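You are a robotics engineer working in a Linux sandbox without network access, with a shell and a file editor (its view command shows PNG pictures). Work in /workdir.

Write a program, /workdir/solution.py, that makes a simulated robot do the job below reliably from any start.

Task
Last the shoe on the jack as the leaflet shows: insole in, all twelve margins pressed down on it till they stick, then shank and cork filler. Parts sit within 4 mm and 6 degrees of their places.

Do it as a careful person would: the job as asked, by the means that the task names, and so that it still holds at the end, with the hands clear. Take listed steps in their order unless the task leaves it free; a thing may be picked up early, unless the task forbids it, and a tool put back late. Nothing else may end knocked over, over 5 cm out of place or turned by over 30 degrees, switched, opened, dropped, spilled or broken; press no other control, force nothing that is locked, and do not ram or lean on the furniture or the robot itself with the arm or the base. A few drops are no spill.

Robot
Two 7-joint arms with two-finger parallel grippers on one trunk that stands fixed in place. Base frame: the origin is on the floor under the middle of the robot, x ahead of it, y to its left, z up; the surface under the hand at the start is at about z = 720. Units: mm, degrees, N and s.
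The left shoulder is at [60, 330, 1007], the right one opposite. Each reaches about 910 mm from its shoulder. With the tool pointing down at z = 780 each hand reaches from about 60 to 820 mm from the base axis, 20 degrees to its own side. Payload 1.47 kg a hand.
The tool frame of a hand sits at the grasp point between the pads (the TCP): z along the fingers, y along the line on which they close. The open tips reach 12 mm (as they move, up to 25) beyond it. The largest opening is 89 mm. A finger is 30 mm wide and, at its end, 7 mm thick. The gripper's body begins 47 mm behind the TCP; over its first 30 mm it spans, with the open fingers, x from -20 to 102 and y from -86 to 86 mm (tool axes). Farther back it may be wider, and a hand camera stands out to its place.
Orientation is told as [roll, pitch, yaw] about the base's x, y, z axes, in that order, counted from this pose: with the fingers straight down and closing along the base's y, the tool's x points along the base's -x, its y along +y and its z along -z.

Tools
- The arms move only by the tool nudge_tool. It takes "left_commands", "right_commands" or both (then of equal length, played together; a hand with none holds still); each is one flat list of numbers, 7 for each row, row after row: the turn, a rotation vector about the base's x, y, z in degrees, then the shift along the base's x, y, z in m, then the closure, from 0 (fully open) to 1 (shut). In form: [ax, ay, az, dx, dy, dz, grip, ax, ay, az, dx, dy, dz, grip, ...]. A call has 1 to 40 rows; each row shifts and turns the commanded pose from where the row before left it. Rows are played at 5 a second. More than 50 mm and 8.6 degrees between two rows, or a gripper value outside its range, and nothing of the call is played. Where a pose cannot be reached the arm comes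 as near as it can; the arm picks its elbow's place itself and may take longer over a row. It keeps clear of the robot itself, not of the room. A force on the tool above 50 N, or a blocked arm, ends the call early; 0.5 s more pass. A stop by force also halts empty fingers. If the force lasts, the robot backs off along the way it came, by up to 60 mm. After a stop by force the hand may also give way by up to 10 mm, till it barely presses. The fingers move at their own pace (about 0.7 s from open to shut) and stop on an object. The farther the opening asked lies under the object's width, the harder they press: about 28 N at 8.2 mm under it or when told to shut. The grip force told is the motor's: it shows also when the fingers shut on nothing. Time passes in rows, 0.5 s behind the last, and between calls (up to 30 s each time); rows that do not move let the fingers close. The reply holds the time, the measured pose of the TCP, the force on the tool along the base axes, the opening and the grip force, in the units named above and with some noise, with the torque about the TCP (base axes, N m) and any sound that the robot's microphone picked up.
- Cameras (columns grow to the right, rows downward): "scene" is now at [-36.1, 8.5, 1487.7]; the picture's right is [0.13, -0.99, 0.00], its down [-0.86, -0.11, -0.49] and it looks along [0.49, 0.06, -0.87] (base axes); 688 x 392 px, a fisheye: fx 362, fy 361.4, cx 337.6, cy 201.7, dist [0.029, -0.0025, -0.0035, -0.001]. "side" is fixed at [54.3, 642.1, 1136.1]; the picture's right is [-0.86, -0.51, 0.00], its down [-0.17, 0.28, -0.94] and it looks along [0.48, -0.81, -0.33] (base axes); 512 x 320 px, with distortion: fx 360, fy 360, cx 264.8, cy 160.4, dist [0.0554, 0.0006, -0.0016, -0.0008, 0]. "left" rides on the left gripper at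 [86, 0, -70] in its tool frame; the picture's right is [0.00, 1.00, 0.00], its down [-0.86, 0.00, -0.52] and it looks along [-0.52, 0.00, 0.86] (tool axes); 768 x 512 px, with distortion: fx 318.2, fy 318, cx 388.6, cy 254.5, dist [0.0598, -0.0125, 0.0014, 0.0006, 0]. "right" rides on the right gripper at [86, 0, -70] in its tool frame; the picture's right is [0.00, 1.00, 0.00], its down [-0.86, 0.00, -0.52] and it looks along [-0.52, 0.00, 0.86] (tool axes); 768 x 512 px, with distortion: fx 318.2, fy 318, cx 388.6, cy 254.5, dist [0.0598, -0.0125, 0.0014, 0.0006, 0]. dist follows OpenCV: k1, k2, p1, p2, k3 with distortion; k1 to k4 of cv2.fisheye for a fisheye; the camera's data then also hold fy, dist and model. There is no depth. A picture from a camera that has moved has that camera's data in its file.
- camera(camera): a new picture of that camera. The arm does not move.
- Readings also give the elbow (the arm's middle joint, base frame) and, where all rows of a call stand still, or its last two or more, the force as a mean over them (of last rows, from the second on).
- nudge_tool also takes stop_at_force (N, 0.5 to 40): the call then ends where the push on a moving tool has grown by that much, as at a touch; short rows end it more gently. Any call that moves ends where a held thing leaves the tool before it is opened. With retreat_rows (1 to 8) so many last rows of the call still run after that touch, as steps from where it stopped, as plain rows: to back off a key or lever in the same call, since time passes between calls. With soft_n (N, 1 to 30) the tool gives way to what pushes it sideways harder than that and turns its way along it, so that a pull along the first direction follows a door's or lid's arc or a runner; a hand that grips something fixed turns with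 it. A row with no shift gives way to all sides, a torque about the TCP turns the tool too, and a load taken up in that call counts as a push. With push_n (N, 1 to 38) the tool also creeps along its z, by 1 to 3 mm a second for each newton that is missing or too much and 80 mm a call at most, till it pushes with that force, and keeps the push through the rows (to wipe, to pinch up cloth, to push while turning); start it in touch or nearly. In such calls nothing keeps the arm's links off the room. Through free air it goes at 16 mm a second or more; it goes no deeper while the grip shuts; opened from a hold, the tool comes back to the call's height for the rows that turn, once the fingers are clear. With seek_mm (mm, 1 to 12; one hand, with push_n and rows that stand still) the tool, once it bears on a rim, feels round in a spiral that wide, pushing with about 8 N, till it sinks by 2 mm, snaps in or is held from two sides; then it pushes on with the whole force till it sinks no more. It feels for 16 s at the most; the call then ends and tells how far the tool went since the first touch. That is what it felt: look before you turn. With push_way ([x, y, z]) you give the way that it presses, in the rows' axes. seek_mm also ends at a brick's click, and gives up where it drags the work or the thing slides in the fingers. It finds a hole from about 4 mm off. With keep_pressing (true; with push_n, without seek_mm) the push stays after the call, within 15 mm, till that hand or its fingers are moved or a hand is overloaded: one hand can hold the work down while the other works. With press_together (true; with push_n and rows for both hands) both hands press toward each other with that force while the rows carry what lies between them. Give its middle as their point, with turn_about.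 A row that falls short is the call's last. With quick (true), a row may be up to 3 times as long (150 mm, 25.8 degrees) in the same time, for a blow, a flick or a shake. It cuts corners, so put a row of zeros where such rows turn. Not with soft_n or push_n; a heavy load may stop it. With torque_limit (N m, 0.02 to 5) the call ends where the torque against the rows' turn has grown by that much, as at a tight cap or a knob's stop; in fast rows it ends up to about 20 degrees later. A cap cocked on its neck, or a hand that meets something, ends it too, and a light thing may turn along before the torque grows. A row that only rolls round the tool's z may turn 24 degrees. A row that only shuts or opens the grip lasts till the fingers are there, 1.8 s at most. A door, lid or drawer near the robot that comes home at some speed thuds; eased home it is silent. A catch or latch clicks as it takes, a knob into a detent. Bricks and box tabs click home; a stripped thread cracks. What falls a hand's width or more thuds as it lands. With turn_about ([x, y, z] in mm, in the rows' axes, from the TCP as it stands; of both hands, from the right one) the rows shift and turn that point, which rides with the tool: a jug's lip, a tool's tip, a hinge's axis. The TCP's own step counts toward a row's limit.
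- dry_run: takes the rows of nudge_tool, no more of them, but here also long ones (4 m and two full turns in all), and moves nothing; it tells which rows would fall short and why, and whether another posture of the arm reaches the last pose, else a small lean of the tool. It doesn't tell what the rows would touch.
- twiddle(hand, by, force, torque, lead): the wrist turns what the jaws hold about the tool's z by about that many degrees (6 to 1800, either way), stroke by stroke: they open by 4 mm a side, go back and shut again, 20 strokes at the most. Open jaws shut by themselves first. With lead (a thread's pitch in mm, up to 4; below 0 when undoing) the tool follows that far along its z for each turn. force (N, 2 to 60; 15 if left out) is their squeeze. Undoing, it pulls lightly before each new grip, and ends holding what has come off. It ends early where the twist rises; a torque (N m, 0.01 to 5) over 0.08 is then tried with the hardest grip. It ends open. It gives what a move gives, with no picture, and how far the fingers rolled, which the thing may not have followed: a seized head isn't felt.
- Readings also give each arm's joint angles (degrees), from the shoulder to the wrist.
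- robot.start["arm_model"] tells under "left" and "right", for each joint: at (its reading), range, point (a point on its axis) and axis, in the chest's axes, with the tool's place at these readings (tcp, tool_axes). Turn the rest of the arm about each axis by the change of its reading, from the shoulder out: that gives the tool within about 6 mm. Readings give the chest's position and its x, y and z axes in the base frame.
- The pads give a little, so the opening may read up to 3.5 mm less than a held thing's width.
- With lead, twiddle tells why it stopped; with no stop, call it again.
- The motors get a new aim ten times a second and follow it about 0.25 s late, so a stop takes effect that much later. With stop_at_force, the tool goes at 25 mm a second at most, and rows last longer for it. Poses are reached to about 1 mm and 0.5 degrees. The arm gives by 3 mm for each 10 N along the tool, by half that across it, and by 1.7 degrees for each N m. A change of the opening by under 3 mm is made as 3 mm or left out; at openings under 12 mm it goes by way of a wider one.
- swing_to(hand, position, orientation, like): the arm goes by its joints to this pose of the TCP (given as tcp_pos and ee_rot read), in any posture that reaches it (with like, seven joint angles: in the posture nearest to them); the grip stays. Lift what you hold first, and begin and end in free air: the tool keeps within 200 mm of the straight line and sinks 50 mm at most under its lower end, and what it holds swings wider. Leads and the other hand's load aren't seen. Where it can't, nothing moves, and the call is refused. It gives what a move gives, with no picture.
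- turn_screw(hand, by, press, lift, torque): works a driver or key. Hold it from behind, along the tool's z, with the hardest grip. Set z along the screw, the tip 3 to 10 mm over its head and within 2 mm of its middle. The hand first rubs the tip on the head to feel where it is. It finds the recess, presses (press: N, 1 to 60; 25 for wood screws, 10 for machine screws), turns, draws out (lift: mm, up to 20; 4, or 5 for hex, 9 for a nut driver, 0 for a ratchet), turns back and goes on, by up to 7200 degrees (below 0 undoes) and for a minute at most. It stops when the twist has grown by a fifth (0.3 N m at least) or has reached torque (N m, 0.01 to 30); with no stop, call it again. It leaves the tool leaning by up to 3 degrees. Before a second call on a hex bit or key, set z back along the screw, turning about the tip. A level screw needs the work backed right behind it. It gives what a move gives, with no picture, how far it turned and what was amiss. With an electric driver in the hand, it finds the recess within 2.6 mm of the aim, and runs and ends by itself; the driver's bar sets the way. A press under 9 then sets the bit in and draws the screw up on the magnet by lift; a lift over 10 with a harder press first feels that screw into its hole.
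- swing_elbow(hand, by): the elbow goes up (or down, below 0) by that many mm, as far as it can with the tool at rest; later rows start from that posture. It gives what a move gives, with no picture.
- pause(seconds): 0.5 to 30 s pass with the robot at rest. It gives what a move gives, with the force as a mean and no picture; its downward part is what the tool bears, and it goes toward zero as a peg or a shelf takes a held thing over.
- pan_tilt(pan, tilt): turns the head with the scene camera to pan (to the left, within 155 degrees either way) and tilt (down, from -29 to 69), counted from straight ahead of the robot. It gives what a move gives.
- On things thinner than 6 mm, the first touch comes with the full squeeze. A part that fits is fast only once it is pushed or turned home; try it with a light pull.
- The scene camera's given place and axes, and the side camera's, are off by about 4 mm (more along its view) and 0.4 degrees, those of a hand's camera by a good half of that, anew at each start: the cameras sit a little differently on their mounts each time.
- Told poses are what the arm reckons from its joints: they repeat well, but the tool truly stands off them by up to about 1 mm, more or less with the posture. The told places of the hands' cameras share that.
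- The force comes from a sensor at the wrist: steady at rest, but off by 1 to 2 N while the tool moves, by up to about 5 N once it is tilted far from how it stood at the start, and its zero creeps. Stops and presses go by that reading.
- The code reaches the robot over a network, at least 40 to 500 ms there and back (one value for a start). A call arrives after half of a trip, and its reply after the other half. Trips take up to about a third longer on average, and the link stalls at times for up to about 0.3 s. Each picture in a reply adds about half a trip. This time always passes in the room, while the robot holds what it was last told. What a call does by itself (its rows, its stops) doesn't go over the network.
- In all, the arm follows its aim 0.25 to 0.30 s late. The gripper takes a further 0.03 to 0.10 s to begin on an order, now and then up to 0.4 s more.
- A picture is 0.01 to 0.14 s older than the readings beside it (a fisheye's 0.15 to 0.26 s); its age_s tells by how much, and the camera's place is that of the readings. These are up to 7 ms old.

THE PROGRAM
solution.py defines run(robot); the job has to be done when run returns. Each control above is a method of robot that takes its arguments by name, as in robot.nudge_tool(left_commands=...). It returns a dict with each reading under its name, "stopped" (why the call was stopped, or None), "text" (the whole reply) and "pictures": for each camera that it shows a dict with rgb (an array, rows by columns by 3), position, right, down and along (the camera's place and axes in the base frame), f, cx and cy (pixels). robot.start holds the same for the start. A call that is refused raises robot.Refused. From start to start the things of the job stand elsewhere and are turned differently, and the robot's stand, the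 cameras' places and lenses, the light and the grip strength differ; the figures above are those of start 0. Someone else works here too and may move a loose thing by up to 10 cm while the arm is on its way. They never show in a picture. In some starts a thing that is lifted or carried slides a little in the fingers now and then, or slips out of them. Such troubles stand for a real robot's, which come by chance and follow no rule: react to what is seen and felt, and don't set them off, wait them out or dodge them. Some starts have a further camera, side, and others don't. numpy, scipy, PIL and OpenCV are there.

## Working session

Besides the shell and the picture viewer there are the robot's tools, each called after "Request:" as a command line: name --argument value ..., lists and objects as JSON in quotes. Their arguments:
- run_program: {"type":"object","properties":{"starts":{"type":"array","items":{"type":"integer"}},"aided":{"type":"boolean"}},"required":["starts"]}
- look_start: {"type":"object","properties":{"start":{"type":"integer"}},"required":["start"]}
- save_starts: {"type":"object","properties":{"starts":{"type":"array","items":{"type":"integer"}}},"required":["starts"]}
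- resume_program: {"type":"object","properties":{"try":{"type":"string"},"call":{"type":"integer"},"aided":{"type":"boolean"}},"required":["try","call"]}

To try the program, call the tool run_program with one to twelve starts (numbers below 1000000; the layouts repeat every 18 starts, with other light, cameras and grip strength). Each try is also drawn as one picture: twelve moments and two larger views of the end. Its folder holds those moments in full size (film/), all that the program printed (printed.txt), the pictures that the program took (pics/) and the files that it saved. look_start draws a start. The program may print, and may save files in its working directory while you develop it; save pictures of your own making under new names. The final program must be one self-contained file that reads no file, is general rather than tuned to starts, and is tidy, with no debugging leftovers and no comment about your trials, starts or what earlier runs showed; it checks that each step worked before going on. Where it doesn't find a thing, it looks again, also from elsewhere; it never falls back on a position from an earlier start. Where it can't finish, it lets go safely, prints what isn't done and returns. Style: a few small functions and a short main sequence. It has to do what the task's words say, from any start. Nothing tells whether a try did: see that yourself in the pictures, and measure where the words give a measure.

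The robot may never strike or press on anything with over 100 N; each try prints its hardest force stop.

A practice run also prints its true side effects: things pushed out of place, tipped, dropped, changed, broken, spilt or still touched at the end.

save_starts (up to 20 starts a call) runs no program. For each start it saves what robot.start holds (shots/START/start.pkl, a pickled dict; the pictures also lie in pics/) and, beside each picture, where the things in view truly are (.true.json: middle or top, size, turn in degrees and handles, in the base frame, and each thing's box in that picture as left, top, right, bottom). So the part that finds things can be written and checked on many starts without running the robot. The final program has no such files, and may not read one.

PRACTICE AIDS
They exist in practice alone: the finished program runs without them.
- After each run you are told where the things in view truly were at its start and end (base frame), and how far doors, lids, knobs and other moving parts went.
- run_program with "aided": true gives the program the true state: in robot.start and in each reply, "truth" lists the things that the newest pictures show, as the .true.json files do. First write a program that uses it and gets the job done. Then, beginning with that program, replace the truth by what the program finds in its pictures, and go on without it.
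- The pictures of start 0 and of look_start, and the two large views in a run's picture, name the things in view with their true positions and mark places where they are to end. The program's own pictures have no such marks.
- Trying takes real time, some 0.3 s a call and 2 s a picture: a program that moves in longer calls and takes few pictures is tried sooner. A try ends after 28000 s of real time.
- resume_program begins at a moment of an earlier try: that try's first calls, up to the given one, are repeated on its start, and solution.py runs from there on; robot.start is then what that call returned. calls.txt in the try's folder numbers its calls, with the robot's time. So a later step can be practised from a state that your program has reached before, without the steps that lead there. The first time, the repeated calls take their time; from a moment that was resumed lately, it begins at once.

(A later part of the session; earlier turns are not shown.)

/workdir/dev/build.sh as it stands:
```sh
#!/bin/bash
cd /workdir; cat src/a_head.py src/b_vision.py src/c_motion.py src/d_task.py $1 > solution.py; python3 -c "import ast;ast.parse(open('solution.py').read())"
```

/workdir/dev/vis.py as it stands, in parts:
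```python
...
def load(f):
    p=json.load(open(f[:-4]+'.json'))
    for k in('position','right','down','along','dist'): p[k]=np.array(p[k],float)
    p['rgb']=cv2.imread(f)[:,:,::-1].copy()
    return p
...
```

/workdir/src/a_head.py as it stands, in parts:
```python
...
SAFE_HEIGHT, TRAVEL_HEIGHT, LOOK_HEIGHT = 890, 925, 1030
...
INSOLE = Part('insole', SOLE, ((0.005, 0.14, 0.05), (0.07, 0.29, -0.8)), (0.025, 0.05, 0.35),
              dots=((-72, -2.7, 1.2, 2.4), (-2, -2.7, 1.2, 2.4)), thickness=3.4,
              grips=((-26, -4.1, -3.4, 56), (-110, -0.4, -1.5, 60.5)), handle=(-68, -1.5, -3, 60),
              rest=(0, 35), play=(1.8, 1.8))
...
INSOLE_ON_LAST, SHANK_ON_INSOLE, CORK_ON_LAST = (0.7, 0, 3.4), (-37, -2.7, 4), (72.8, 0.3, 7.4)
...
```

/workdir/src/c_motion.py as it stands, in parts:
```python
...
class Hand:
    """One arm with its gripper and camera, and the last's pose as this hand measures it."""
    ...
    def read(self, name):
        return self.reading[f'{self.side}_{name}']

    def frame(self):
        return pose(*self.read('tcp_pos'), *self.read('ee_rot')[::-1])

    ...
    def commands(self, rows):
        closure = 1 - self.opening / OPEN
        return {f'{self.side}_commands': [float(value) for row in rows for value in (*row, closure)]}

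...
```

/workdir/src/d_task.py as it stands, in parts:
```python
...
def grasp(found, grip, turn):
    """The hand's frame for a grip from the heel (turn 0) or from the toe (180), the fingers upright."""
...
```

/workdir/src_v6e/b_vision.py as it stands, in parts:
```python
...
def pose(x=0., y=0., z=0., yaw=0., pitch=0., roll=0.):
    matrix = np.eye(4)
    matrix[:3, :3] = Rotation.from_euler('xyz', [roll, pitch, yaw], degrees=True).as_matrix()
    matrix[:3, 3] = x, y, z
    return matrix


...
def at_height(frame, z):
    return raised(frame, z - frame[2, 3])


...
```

View /tmp/b.png

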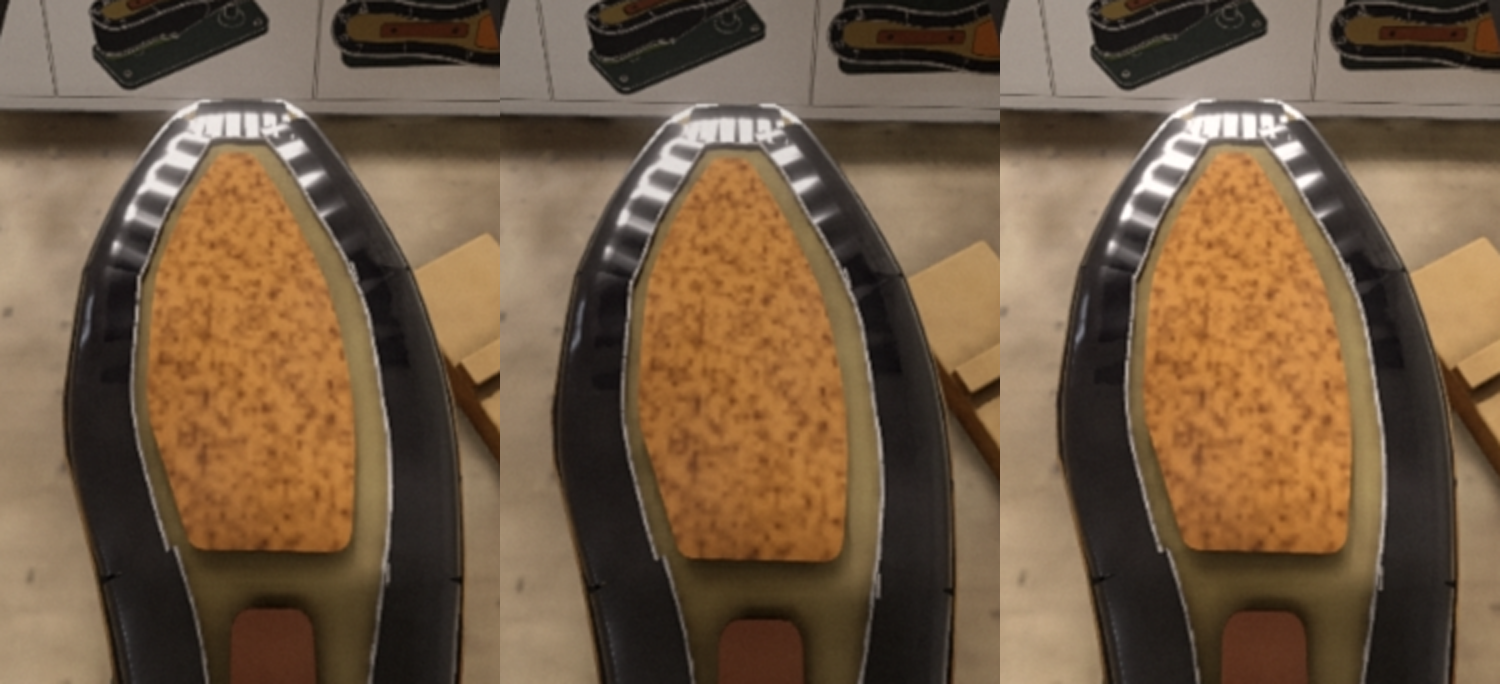

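```bash
cd /workdir && cp solution.py /tmp/final_v6f.py && cat dev/hook.py && cat dev/log.sh && bash dev/build.sh dev/hook.py
```

```text
# ================= dev hook
import pickle as _pk
np.set_printoptions(precision=1,suppress=True,linewidth=200)
_NAME={'insole':'riveted insole board','shank':'wooden shank','cork filler':'cork filler'}
_S=dict(all={},n=0,truth={},t=0,fits=[])
def _par(M): return np.r_[M[:3,3],Rotation.from_matrix(M[:3,:3]).as_euler('xyz',degrees=True)[::-1]]
class _R:
    def __init__(s,r): s._r=r; s.start=r.start; s.Refused=r.Refused
    def __getattr__(s,k):
        f=getattr(s._r,k)
        def g(**kw):
            _S['n']+=1;r=f(**kw)
            if k=='camera': _S['pic']=_S['n'];_S['k']=_S.get('k',-1)+1
            if r.get('truth'): _S['truth']={t['name']:t for t in r['truth']};_S.setdefault('all',{}).update(_S['truth'])
            if k=='nudge_tool':
                h='left' if 'left_commands' in kw else 'right';_S['t']=r['t']
                short=[str(v)[:70] for q,v in r.items() if 'out of reach' in q]
                if short: print(' ',_S['n'],'SHORT',short)
                if (r['stopped'] and not(kw.get('stop_at_force')==2 and 'changed by' in r['stopped'] and r[h+'_gripper_width']<2)) or short or ('push_n' in kw and (kw['push_n']!=10 or abs(r[h+'_wrist_force'][2]-10)>2.5 or abs(r[h+'_ee_rot'][1])>2)) or 'sound' in r['text'].lower() or 'heard' in r['text'].lower():
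                    ex=[l[:90] for l in r['text'].split('\n') if not l.startswith(('t:','left','right','chest','head','stop'))]
                    print(' ',_S['n'],'t',r['t'],h,r[h+'_tcp_pos'],r[h+'_ee_rot'],'F',r[h+'_wrist_force'],'w',r[h+'_gripper_width'],(r['stopped'] or '').replace('the force on the tool changed by as much as','touch'+' '*99)[11:110].strip(),ex or '')
            return r
        return g
def _wrap(name,show):
    f=globals()[name]
    def g(*a,**k):
        r=f(*a,**k);show(r,*a,**k);return r
    globals()[name]=g
def _err(part,P):
    t=_S['truth'].get(_NAME.get(part.name))
    return f"true {t['centre']} yaw {t['yaw']} tilt {t['tilt']}" if t else ''
def _fit(r,views,part,guess,*a):
    P,s=r
    if len(views)==1 and len(a)!=2 or part.outline is None: print(_S['n'],'fit',part.name,_par(P),'share %.2f'%s,_err(part,P))
    _S['fits'].append(dict(pic=_S['pic'],k=_S['k'],part=part.name,up=not any(part.outline is o for o in(SOLE,CORK_SHAPE,SHANK_SHAPE,None)),rivets=part.outline is None,frame=views[-1].frame,frames=[v.frame for v in views],table=views[0].table_colour,guess=guess,P=P,share=s,truth=_S['truth'],args=a))
_wrap('fit_part',_fit)
_wrap('refit',lambda r,v,p,g:print(_S['n'],'refit',p.name,None if r is None else _par(relative(r,g))))
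_wrap('fit_mount',lambda r,*a:print(_S['n'],'mount',_par(r[0]),round(r[1],2)))
def _rec(r,views,part,c):
    F=[f for f in _S['fits'] if f['pic']==_S['pic']]
    best=[max([f['share'] for f in F if f['up']==u],default=0) for u in(False,True)]
    print(_S['n'],'recognise',part.name,None if r is None else('DOWN' if r[0] is not part else 'up'),'' if r is None else _par(r[1]),'shares %.2f %.2f'%tuple(best),len(F),_err(part,None))
_wrap('recognise',_rec)
_wrap('plan',lambda r,b,p,f,pl,stuck:print(_S['n'],'plan NONE',_par(relative(f,b.shoe))) if r is None else print(_S['n'],'plan',r[0].side,r[1][0][0],r[1][1],'shift',None if r[2] is None else r[2][:2]@b.shoe[:2,:2],'at',_par(relative(f,b.shoe))[[0,1,3]],'clear %.1f'%clearance(b,grasp(f,*r[1]),r[1][0][3]+7),'stuck' if stuck else ''))
_wrap('take',lambda r,h,p,*a:print(_S['n'],'took',p.name,'w',h.read('gripper_width'),None if r is None else _par(r)))
_wrap('hand_over',lambda r,g,h,p,*a:print(_S['n'],'handed',p.name,'w',h.read('gripper_width'),None if r is None else _par(r)))
_wrap('put',lambda r,h,p,held,place,*a:print(_S['n'],'put',p.name,r,'place',_par(h.shoe@place)))
_wrap('settle',lambda r,h,p,*a:print(_S['n'],'settle',p.name,r))
_wrap('rub',lambda r,h,t,f,m=None,*a,**k:print(_S['n'],'rub',_par(t),f,None if m is None else _par(m@t)-_par(t)))
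_wrap('find_rivets',lambda r,h:print(_S['n'],'rivets',_par(r)))
def _keep(r,b):
    _S.setdefault('states',{})[_S['n']]=dict(shoe=b.shoe,shoe_top=b.shoe_top,rest_slid=b.rest_slid,rest=b.rest and tuple(b.rest),hands=[{k:getattr(h,k) for k in('opening','mount','table_colour','shoe')} for h in b.hands]);print(_S['n'],'STATE')
    _pk.dump(_S['states'],open('states.pkl','wb'))
for _n in('find_shoe','lay_insole','last_margins','lay_shank'): _wrap(_n,_keep)
_wrap('standing_margins',lambda r,*a:print(_S['n'],'standing',r,{k[10:-7]:v['now'] for k,v in _S['truth'].items() if 'now' in v and k[10:-7] in a[1]}))
def _end(robot):
    T={t['name']:t for t in robot.camera(camera='scene').get('truth',[])};T={**_S['all'],**T}
    A,B=[],[]
    for g in MARGINS:
        for n,m in g.items():
            t=T.get(f'jack shoe {n} margin')
            if t: A.append(complex(m[0],29 if n=='inner waist' else m[1]));B.append(complex(*t['pivot'][:2]))
    if not A: return
    A=np.array(A);B=np.array(B);r=((B-B.mean())*np.conj(A-A.mean())).sum();y=45*round(np.degrees(np.angle(r))/45);r=np.exp(1j*np.radians(y));c=B.mean()-r*A.mean()
    o=[]
    for n,p in(('riveted insole board',0),('wooden shank',-37-2.4j),('cork filler',72.8-.3j)):
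        t=T[n];e=(complex(*t['centre'][:2])-c)/r-p;o.append('%s(%.1f,%.1f z%d y%d t%d)'%(n[:1],e.real,e.imag,t['centre'][2],t['yaw']-y,t['tilt']))
    print('END t%d'%_S['t'],*o,'up',[k[10:-7] for k,t in T.items() if t.get('now',0)>2 and 'margin' in k])
_run=run
def run(robot):
    import sys,io,contextlib
    with open('log.txt','w') as f,contextlib.redirect_stdout(f):
        try: _run(_R(robot));_end(robot)
        finally: _pk.dump(_S['fits'],open('fits.pkl','wb'))
    print([l for l in open('log.txt') if 'Not done' in l])
#!/bin/bash
# condensed log of a run: dev/log.sh RUN [pattern to drop]
grep -v "standing \[\]\|STATE\|mount\|fit last\|rivets\|${2:-zzzz}" /workdir/runs/$1/log.txt | sed -e 's/  */ /g;s/\[ /[/g;s/ \]/]/g;s/row [0-9]* ([a-z]* hand)://;s/; the commanded.*//;s/, /,/g' | cut -c1-150
```

Request:
run_program --starts '[60019]' --aided true

```text
start 60019: the program ran to its end; ended at 71 s after 73 calls; force stops 0; side effects: none; picture: runs/049_start60019/film.png
truly, at the start (base frame, mm): riveted insole board middle [731.0, 107.0, 754.0], turned -30.0 degrees; wooden shank middle [475.0, -101.0, 752.0], turned -16.0 degrees; cork filler middle [616.0, -143.0, 752.0], turned -16.0 degrees; jack shoe heel back margin middle [524.0, 77.0, 847.0], turned to 102.0 degrees (shut 0.0, open 102.0); jack shoe inner heel corner margin middle [558.0, 86.0, 847.0], turned to 102.0 degrees (shut 0.0, open 102.0); jack shoe outer heel corner margin middle [515.0, 43.0, 847.0], turned to 102.0 degrees (shut 0.0, open 102.0); jack shoe inner quarter margin middle [593.0, 57.0, 847.0], turned to 102.0 degrees (shut 0.0, open 102.0); jack shoe outer quarter margin middle [543.0, 7.0, 846.0], turned to 102.0 degrees (shut 0.0, open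 102.0); jack shoe inner waist margin middle [637.0, 10.0, 848.0], turned to 102.0 degrees (shut 0.0, open 102.0); jack shoe outer waist margin middle [585.0, -41.0, 847.0], turned to 102.0 degrees (shut 0.0, open 102.0); jack shoe outer ball margin middle [629.0, -98.0, 848.0], turned to 102.0 degrees (shut 0.0, open 102.0); jack shoe outer toe margin middle [684.0, -130.0, 847.0], turned to 102.0 degrees (shut 0.0, open 102.0); jack shoe inner ball margin middle [696.0, -29.0, 849.0], turned to 102.0 degrees (shut 0.0, open 102.0); filler rest middle [552.0, -124.0, 735.0], turned -16.0 degrees; jack shoe toe tip margin middle [732.0, -128.0, 846.0], turned to 102.0 degrees (shut 0.0, open 102.0)
truly, at the end (base frame, mm): riveted insole board middle [731.0, 107.0, 754.0], turned -30.0 degrees; wooden shank middle [475.0, -101.0, 752.0], turned -16.0 degrees; cork filler middle [616.0, -143.0, 752.0], turned -16.0 degrees; jack shoe inner heel corner margin middle [558.0, 86.0, 847.0], turned to 102.0 degrees (shut 0.0, open 102.0); jack shoe inner quarter margin middle [593.0, 57.0, 847.0], turned to 102.0 degrees (shut 0.0, open 102.0); jack shoe inner waist margin middle [637.0, 10.0, 848.0], turned to 102.0 degrees (shut 0.0, open 102.0); jack shoe heel back margin middle [524.0, 77.0, 847.0], turned to 102.0 degrees (shut 0.0, open 102.0); jack shoe outer heel corner margin middle [515.0, 43.0, 847.0], turned to 102.0 degrees (shut 0.0, open 102.0); jack shoe inner ball margin middle [696.0, -29.0, 849.0], turned to 102.0 degrees (shut 0.0, open 102.0); jack shoe outer quarter margin middle [543.0, 7.0, 846.0], turned to 102.0 degrees (shut 0.0, open 102.0); insole rest middle [731.0, 107.0, 735.0], turned -30.0 degrees; jack shoe outer waist margin middle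 [585.0, -41.0, 847.0], turned to 102.0 degrees (shut 0.0, open 102.0); jack shoe inner toe margin middle [735.0, -79.0, 847.0], turned to 102.0 degrees (shut 0.0, open 102.0); jack shoe outer ball margin middle [629.0, -98.0, 848.0], turned to 102.0 degrees (shut 0.0, open 102.0); jack shoe outer toe margin middle [684.0, -130.0, 847.0], turned to 102.0 degrees (shut 0.0, open 102.0); jack shoe toe tip margin middle [732.0, -128.0, 846.0], turned to 102.0 degrees (shut 0.0, open 102.0)
truly, parts that move: jack shoe heel back margin turns from 0 (shut) to 102 (open) degrees: 102 at the start, 102 to 102 on the way, 102 at the end; jack shoe inner heel corner margin turns from 0 (shut) to 102 (open) degrees: 102 at the start, 102 to 102 on the way, 102 at the end; jack shoe outer heel corner margin turns from 0 (shut) to 102 (open) degrees: 102 at the start, 102 to 102 on the way, 102 at the end; jack shoe inner quarter margin turns from 0 (shut) to 102 (open) degrees: 102 at the start, 102 to 102 on the way, 102 at the end; jack shoe outer quarter margin turns from 0 (shut) to 102 (open) degrees: 102 at the start, 102 to 102 on the way, 102 at the end; jack shoe inner waist margin turns from 0 (shut) to 102 (open) degrees: 102 at the start, 102 to 102 on the way, 102 at the end; jack shoe outer waist margin turns from 0 (shut) to 102 (open) degrees: 102 at the start, 102 to 102 on the way, 102 at the end; jack shoe outer ball margin turns from 0 (shut) to 102 (open) degrees: 102 at the start, 102 to 102 on the way, 102 at the end
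['Not done: insole, margins, shank, cork filler (the left hand does not get out of the way)\n']
```

```bash
cd /workdir && cat runs/049_start60019/log.txt | cut -c1-260; tail -40 runs/049_start60019/calls.txt | tr '\n' ';'; echo; sed -n 30,75p runs/048_start60019/calls.txt | tr '\n' ';'
```

```text
8 mount [ 2.  -1.3 -6.2 -0.   0.2  0. ] 0.89
14 fit last [626.7 -26.2 834.  -45.    0.    0. ] share 0.65 
22 mount [-0.4 -1.8 -0.5  0.1  0.4  0.3] 0.85
28 fit last [627.6 -27.2 834.  -45.2  -0.    0. ] share 0.61 
28 STATE
43 recognise insole up [730.8 107.3 752.3 -30.3  -0.1  -0.4] shares 0.94 0.42 2 true [731.0, 107.0, 754.0] yaw -30.0 tilt 0
46 plan left -26 180 shift None at [-22.8 168.   15. ] clear 55.2 
  48 SHORT ['row 1 (row 1: joint 4 at its end (1 is at the shoulder); short by 6.0 ']
  48 t 51.5 left [710.3, 115.6, 927.2] [0.2, -0.1, 146.4] F [0.1, 0.1, 0.1] w 62.9  
48 took insole w 62.9 None
60 recognise insole up [730.8 107.3 753.2 -30.3  -0.   -0.5] shares 0.91 0.42 2 true [731.0, 107.0, 754.0] yaw -30.0 tilt 0
  65 SHORT ['row 2 (row 2: joint 4 at its end (1 is at the shoulder); short by 30.0']
  65 t 64.6 left [697.2, 221.5, 1030.9] [0.0, 0.0, -0.1] F [0.3, 0.2, 0.0] w 88.7  
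  66 SHORT ['row 1 (row 1: joint 4 at its end (1 is at the shoulder); short by 42.0']
  66 t 65.4 left [696.4, 221.7, 1032.2] [0.0, 0.0, -0.1] F [0.1, 0.0, 0.2] w 88.7  
  67 SHORT ['row 2 (row 2: joint 4 at its end (1 is at the shoulder); short by 42.0']
  67 t 66.5 left [694.5, 222.5, 1033.3] [0.0, 0.6, -0.1] F [0.2, 0.0, -0.1] w 88.7  
  68 SHORT ['row 1 (row 1: joint 4 at its end (1 is at the shoulder); short by 41.0']
  68 t 67.3 left [693.5, 223.9, 1032.7] [0.0, 0.6, 0.0] F [0.1, 0.2, 0.2] w 88.7  
Not done: insole, margins, shank, cork filler (the left hand does not get out of the way)
  69 SHORT ['row 2 (row 2: joint 4 at its end (1 is at the shoulder); short by 41.0']
  69 t 68.3 left [692.1, 223.8, 1034.4] [0.0, 1.1, -0.1] F [0.1, 0.1, 0.2] w 88.7  
  70 SHORT ['row 1 (row 1: joint 4 at its end (1 is at the shoulder); short by 41.0']
  70 t 69.2 left [691.3, 225.0, 1035.4] [0.0, 1.1, 0.0] F [-0.1, 0.2, 0.1] w 88.7  
  71 SHORT ['row 2 (row 2: joint 4 at its end (1 is at the shoulder); short by 41.0']
  71 t 70.3 left [689.6, 225.7, 1035.8] [0.0, 1.1, 0.0] F [0.2, 0.2, 0.4] w 88.7  
  72 SHORT ['row 1 (row 1: joint 4 at its end (1 is at the shoulder); short by 41.0']
  72 t 71.1 left [688.9, 226.5, 1036.9] [0.1, 1.6, -0.1] F [0.2, 0.0, 0.3] w 88.7  
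END t71 r(-21.2,167.9 z754 y15 t0) w(-18.1,-157.8 z752 y29 t0) c(1.5,-89.9 z752 y29 t0) up ['outer ball', 'outer waist', 'outer quarter', 'heel back', 'outer heel corner', 'outer toe', 'inner heel corner', 'inner waist', 'toe tip', 'inner quarter', 'inner ball
34 36.5 s dry_run;35 40.1 s nudge_tool;36 40.2 s camera;37 40.5 s dry_run;38 40.5 s dry_run;39 40.6 s dry_run;40 40.8 s dry_run;41 40.9 s dry_run;42 42.6 s nudge_tool;43 42.7 s camera;44 45.0 s dry_run;45 45.1 s dry_run;46 45.2 s dry_run;47 50.6 s nudge_tool;48 51.5 s nudge_tool;49 51.6 s dry_run;50 51.7 s dry_run;51 51.8 s dry_run;52 57.0 s nudge_tool;53 57.2 s camera;54 57.5 s dry_run;55 57.6 s dry_run;56 57.7 s dry_run;57 57.8 s dry_run;58 57.9 s dry_run;59 59.5 s nudge_tool;60 59.8 s camera;61 61.5 s dry_run;62 61.7 s dry_run;63 61.8 s dry_run;64 62.0 s dry_run;65 64.6 s nudge_tool;66 65.4 s nudge_tool;67 66.5 s nudge_tool;68 67.3 s nudge_tool;69 68.3 s nudge_tool;70 69.2 s nudge_tool;71 70.3 s nudge_tool;72 71.1 s nudge_tool;73 71.2 s camera;
30 35.6 s swing_to;31 35.8 s camera;32 36.6 s dry_run;33 36.7 s dry_run;34 36.8 s dry_run;35 40.3 s nudge_tool;36 40.4 s camera;37 40.6 s dry_run;38 40.7 s dry_run;39 40.9 s dry_run;40 41.0 s dry_run;41 41.1 s dry_run;42 42.7 s nudge_tool;43 42.8 s camera;44 44.5 s dry_run;45 44.6 s dry_run;46 47.2 s nudge_tool;47 53.2 s nudge_tool;48 53.3 s camera;49 54.8 s nudge_tool;50 57.5 s nudge_tool;51 58.7 s nudge_tool;52 60.2 s nudge_tool;53 60.4 s camera;54 64.6 s nudge_tool;55 65.0 s camera;56 68.0 s nudge_tool;57 69.8 s nudge_tool;58 69.9 s camera;59 75.9 s nudge_tool;60 76.1 s camera;61 79.9 s nudge_tool;62 81.3 s nudge_tool;63 82.7 s nudge_tool;64 82.8 s dry_run;65 85.1 s nudge_tool;66 85.2 s camera;67 90.2 s nudge_tool;68 91.6 s swing_to;69 91.7 s dry_run;70 91.8 s dry_run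;71 95.8 s nudge_tool;72 98.9 s nudge_tool;73 100.7 s nudge_tool;74 103.5 s nudge_tool;75 104.7 s nudge_tool;
```

View /workdir/runs/049_start60019/film.png

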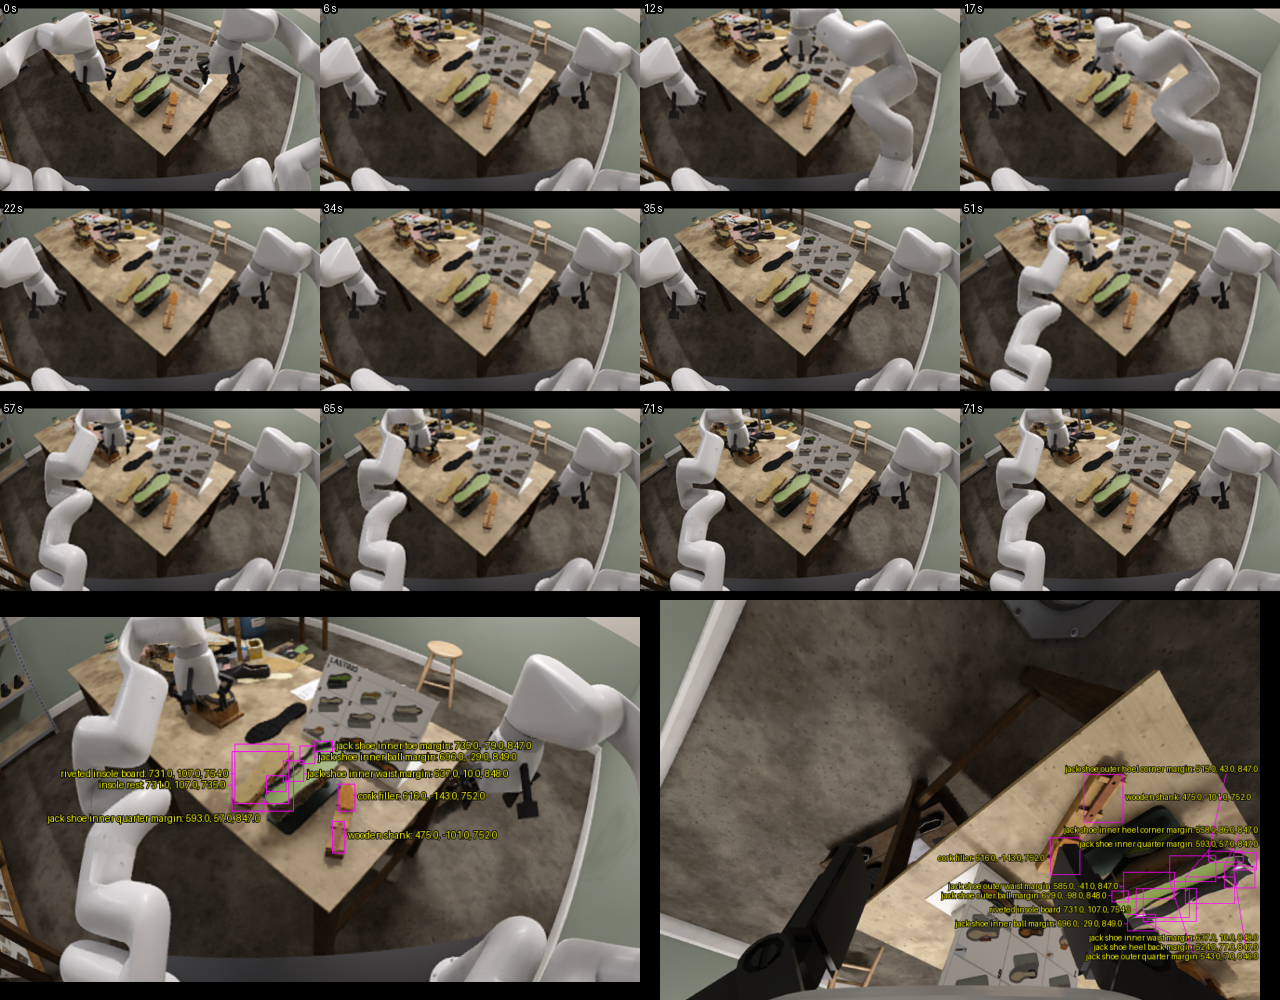

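```bash
cd /workdir && python3 - <<'EOF'
import pickle,glob
s=pickle.load(open('shots/7/start.pkl','rb'))
m=s['arm_model']['left']
print(m)
EOF
ls dev
```

```text
{'at': [43.83, -20.15, -8.46, 111.89, -2.86, 88.03, -143.87], 'range': [[-175.0, 175.0], [-116.0, 118.0], [-175.0, 175.0], [-3.0, 181.0], [-175.0, 175.0], [-95.0, 178.0], [-175.0, 175.0]], 'point': [[60.0, 330.0, 0.0], [60.0, 330.0, 0.0], [-12.8, 399.9, 275.1], [27.7, 371.7, 293.0], [309.1, 172.2, 358.7], [309.1, 172.2, 358.7], [370.6, 127.5, 261.8]], 'axis': [[0.0, 0.0, -1.0], [0.6925, 0.7215, 0.0], [0.2485, -0.2385, -0.9388], [0.5853, 0.8092, -0.0507], [-0.8088, 0.5871, 0.0338], [0.5875, 0.8093, -0.0009], [0.0, 0.001, 1.0]], 'slides': [False, False, False, False, False, False, False], 'tcp': [370.6, 127.3, 112.0], 'tool_axes': [[-1.0, -0.0027, 0.0], [-0.0027, 1.0, -0.001], [0.0, -0.001, -1.0]]}
bdrop.sh
big.py
build.sh
clear.py
col.py
drop.py
end.py
fing.pkl
fing.py
fing2.py
hook.py
kin.py
late.py
lib0.py
log.sh
mk.sh
mont.py
moved.py
outl.pkl
outl.py
ov.py
refit.py
slide.py
sum.sh
t_col.py
t_col2.py
t_fit.py
t_plan.py
t_refit.py
t_refit2.py
t_search.py
tlib.py
valley.py
vis.py
```

```bash
cd /workdir && cat src/a_head.py src/b_vision.py src/c_motion.py src/d_task.py > solution.py && cat >> solution.py <<'EOF'


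def run(robot):
    np.set_printoptions(precision=1, suppress=True, linewidth=200)
    hand = Hand(robot, 'left')
    hand.reading = robot.pause(seconds=0.5)
    print('now', hand.read('tcp_pos'), hand.read('ee_rot'), hand.read('joint angles'), hand.read('elbow'))
    found = pose(730.8, 107.3, 752.3, -30.3, -0.1, -0.4)
    shoe = pose(627.6, -27.2, 834, -45.2)
    for turn in (0, 180):
        for grip in INSOLE.grips:
            take, give = (grasp(at, grip, turn) @ pose(yaw=-4) for at in (found, shoe @ pose(*INSOLE_ON_LAST)))
            r = robot.dry_run(**hand.commands(hand.rows([at_height(take, TRAVEL_HEIGHT), take, at_height(give, TRAVEL_HEIGHT), give], 2000, 100)))
            print(turn, grip[0], r['text'][:700])
    target = at_height(grasp(found, INSOLE.grips[0], 180), TRAVEL_HEIGHT)
    up, over = (at_height(frame, max(frame[2, 3], TRAVEL_HEIGHT)) for frame in (hand.frame(), target))
    rows = hand.rows([up, over, target], 45, 8)
    for i in range(0, len(rows), 3):
        hand.reading = robot.nudge_tool(**hand.commands(rows[i:i + 3]))
        print(i, hand.read('tcp_pos'), hand.read('ee_rot'), hand.read('joint angles'))
EOF
```

```text
(no output)
```

Request:
resume_program --try "049_start60019" --call 43 --aided true

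```text
start 60019: the program ran to its end; ended at 54 s after 12 calls; force stops 0; side effects: none; picture: runs/050_start60019/film.png
truly, at the start (base frame, mm): riveted insole board middle [731.0, 107.0, 754.0], turned -30.0 degrees; wooden shank middle [475.0, -101.0, 752.0], turned -16.0 degrees; cork filler middle [616.0, -143.0, 752.0], turned -16.0 degrees; jack shoe heel back margin middle [524.0, 77.0, 847.0], turned to 102.0 degrees (shut 0.0, open 102.0); jack shoe inner heel corner margin middle [558.0, 86.0, 847.0], turned to 102.0 degrees (shut 0.0, open 102.0); jack shoe outer heel corner margin middle [515.0, 43.0, 847.0], turned to 102.0 degrees (shut 0.0, open 102.0); jack shoe inner quarter margin middle [593.0, 57.0, 847.0], turned to 102.0 degrees (shut 0.0, open 102.0); jack shoe outer quarter margin middle [543.0, 7.0, 846.0], turned to 102.0 degrees (shut 0.0, open 102.0); jack shoe inner waist margin middle [637.0, 10.0, 848.0], turned to 102.0 degrees (shut 0.0, open 102.0); jack shoe outer waist margin middle [585.0, -41.0, 847.0], turned to 102.0 degrees (shut 0.0, open 102.0); jack shoe outer ball margin middle [629.0, -98.0, 848.0], turned to 102.0 degrees (shut 0.0, open 102.0); jack shoe outer toe margin middle [684.0, -130.0, 847.0], turned to 102.0 degrees (shut 0.0, open 102.0); jack shoe inner ball margin middle [696.0, -29.0, 849.0], turned to 102.0 degrees (shut 0.0, open 102.0); filler rest middle [552.0, -124.0, 735.0], turned -16.0 degrees; jack shoe toe tip margin middle [732.0, -128.0, 846.0], turned to 102.0 degrees (shut 0.0, open 102.0)
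truly, at the end (base frame, mm): riveted insole board middle [731.0, 107.0, 754.0], turned -30.0 degrees; wooden shank middle [475.0, -101.0, 752.0], turned -16.0 degrees; cork filler middle [616.0, -143.0, 752.0], turned -16.0 degrees; jack shoe inner waist margin middle [637.0, 10.0, 848.0], turned to 102.0 degrees (shut 0.0, open 102.0); jack shoe inner quarter margin middle [593.0, 57.0, 847.0], turned to 102.0 degrees (shut 0.0, open 102.0); jack shoe inner ball margin middle [696.0, -29.0, 849.0], turned to 102.0 degrees (shut 0.0, open 102.0); jack shoe inner heel corner margin middle [558.0, 86.0, 847.0], turned to 102.0 degrees (shut 0.0, open 102.0); insole rest middle [731.0, 107.0, 735.0], turned -30.0 degrees; jack shoe heel back margin middle [524.0, 77.0, 847.0], turned to 102.0 degrees (shut 0.0, open 102.0); jack shoe inner toe margin middle [735.0, -79.0, 847.0], turned to 102.0 degrees (shut 0.0, open 102.0); jack shoe outer quarter margin middle [543.0, 7.0, 846.0], turned to 102.0 degrees (shut 0.0, open 102.0); jack shoe outer waist margin middle [585.0, -41.0, 847.0], turned to 102.0 degrees (shut 0.0, open 102.0); jack shoe outer heel corner margin middle [515.0, 43.0, 847.0], turned to 102.0 degrees (shut 0.0, open 102.0); jack shoe outer ball margin middle [629.0, -98.0, 848.0], turned to 102.0 degrees (shut 0.0, open 102.0); jack shoe toe tip margin middle [732.0, -128.0, 846.0], turned to 102.0 degrees (shut 0.0, open 102.0); jack shoe outer toe margin middle [684.0, -130.0, 847.0], turned to 102.0 degrees (shut 0.0, open 102.0)
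truly, parts that move: jack shoe heel back margin turns from 0 (shut) to 102 (open) degrees: 102 at the start, 102 to 102 on the way, 102 at the end; jack shoe inner heel corner margin turns from 0 (shut) to 102 (open) degrees: 102 at the start, 102 to 102 on the way, 102 at the end; jack shoe outer heel corner margin turns from 0 (shut) to 102 (open) degrees: 102 at the start, 102 to 102 on the way, 102 at the end; jack shoe inner quarter margin turns from 0 (shut) to 102 (open) degrees: 102 at the start, 102 to 102 on the way, 102 at the end; jack shoe outer quarter margin turns from 0 (shut) to 102 (open) degrees: 102 at the start, 102 to 102 on the way, 102 at the end; jack shoe inner waist margin turns from 0 (shut) to 102 (open) degrees: 102 at the start, 102 to 102 on the way, 102 at the end; jack shoe outer waist margin turns from 0 (shut) to 102 (open) degrees: 102 at the start, 102 to 102 on the way, 102 at the end; jack shoe outer ball margin turns from 0 (shut) to 102 (open) degrees: 102 at the start, 102 to 102 on the way, 102 at the end
now [717.6, 223.4, 1030.1] [-0.2, -0.2, -0.2] [11.2, 59.0, -14.2, 16.3, 12.8, 104.9, -173.1] [335.1, 289.1, 1114.0]
0 -26 left hand would fall short: row 1 (row 1: joint 7 at its end (1 is at the shoulder); short by 14.0 mm and 3.0 degrees; another posture of the arm reaches the last pose)
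0 -110 left hand would fall short: row 1, 2, 3, 4 (row 1: joint 7 at its end (1 is at the shoulder); short by 123.0 mm and 30.0 degrees; another posture of the arm reaches the last pose)
180 -26 every row is in reach
180 -110 left hand would fall short: row 1, 2, 3, 4, 5 (row 1: joint 4 at its end (1 is at the shoulder); short by 42.0 mm and 40.0 degrees; another posture of the arm reaches the last pose)
0 [718.6, 210.8, 1020.3] [-0.2, 0.1, 15.4] [11.5, 59.8, -9.4, 16.2, 8.6, 104.1, -155.8]
3 [716.9, 195.0, 1003.3] [-0.3, -0.1, 38.5] [11.8, 67.0, -10.3, 5.6, 10.1, 107.3, -130.7]
6 [715.4, 177.3, 987.4] [-0.2, 0.1, 61.7] [12.9, 70.5, -10.7, 1.6, 10.7, 107.7, -105.7]
9 [713.6, 160.8, 970.1] [-0.1, 0.0, 84.8] [13.9, 73.9, -10.9, -1.8, 11.0, 107.8, -80.9]
12 [711.4, 144.0, 954.2] [-0.1, 0.0, 107.7] [15.1, 76.2, -10.9, -3.5, 11.1, 107.2, -56.4]
15 [710.7, 127.2, 938.2] [-0.1, 0.0, 131.0] [16.5, 78.0, -10.9, -4.1, 11.0, 105.9, -31.7]
18 [710.1, 115.8, 927.5] [0.1, -0.2, 146.4] [17.4, 78.6, -10.9, -3.2, 11.1, 104.8, -15.5]
```

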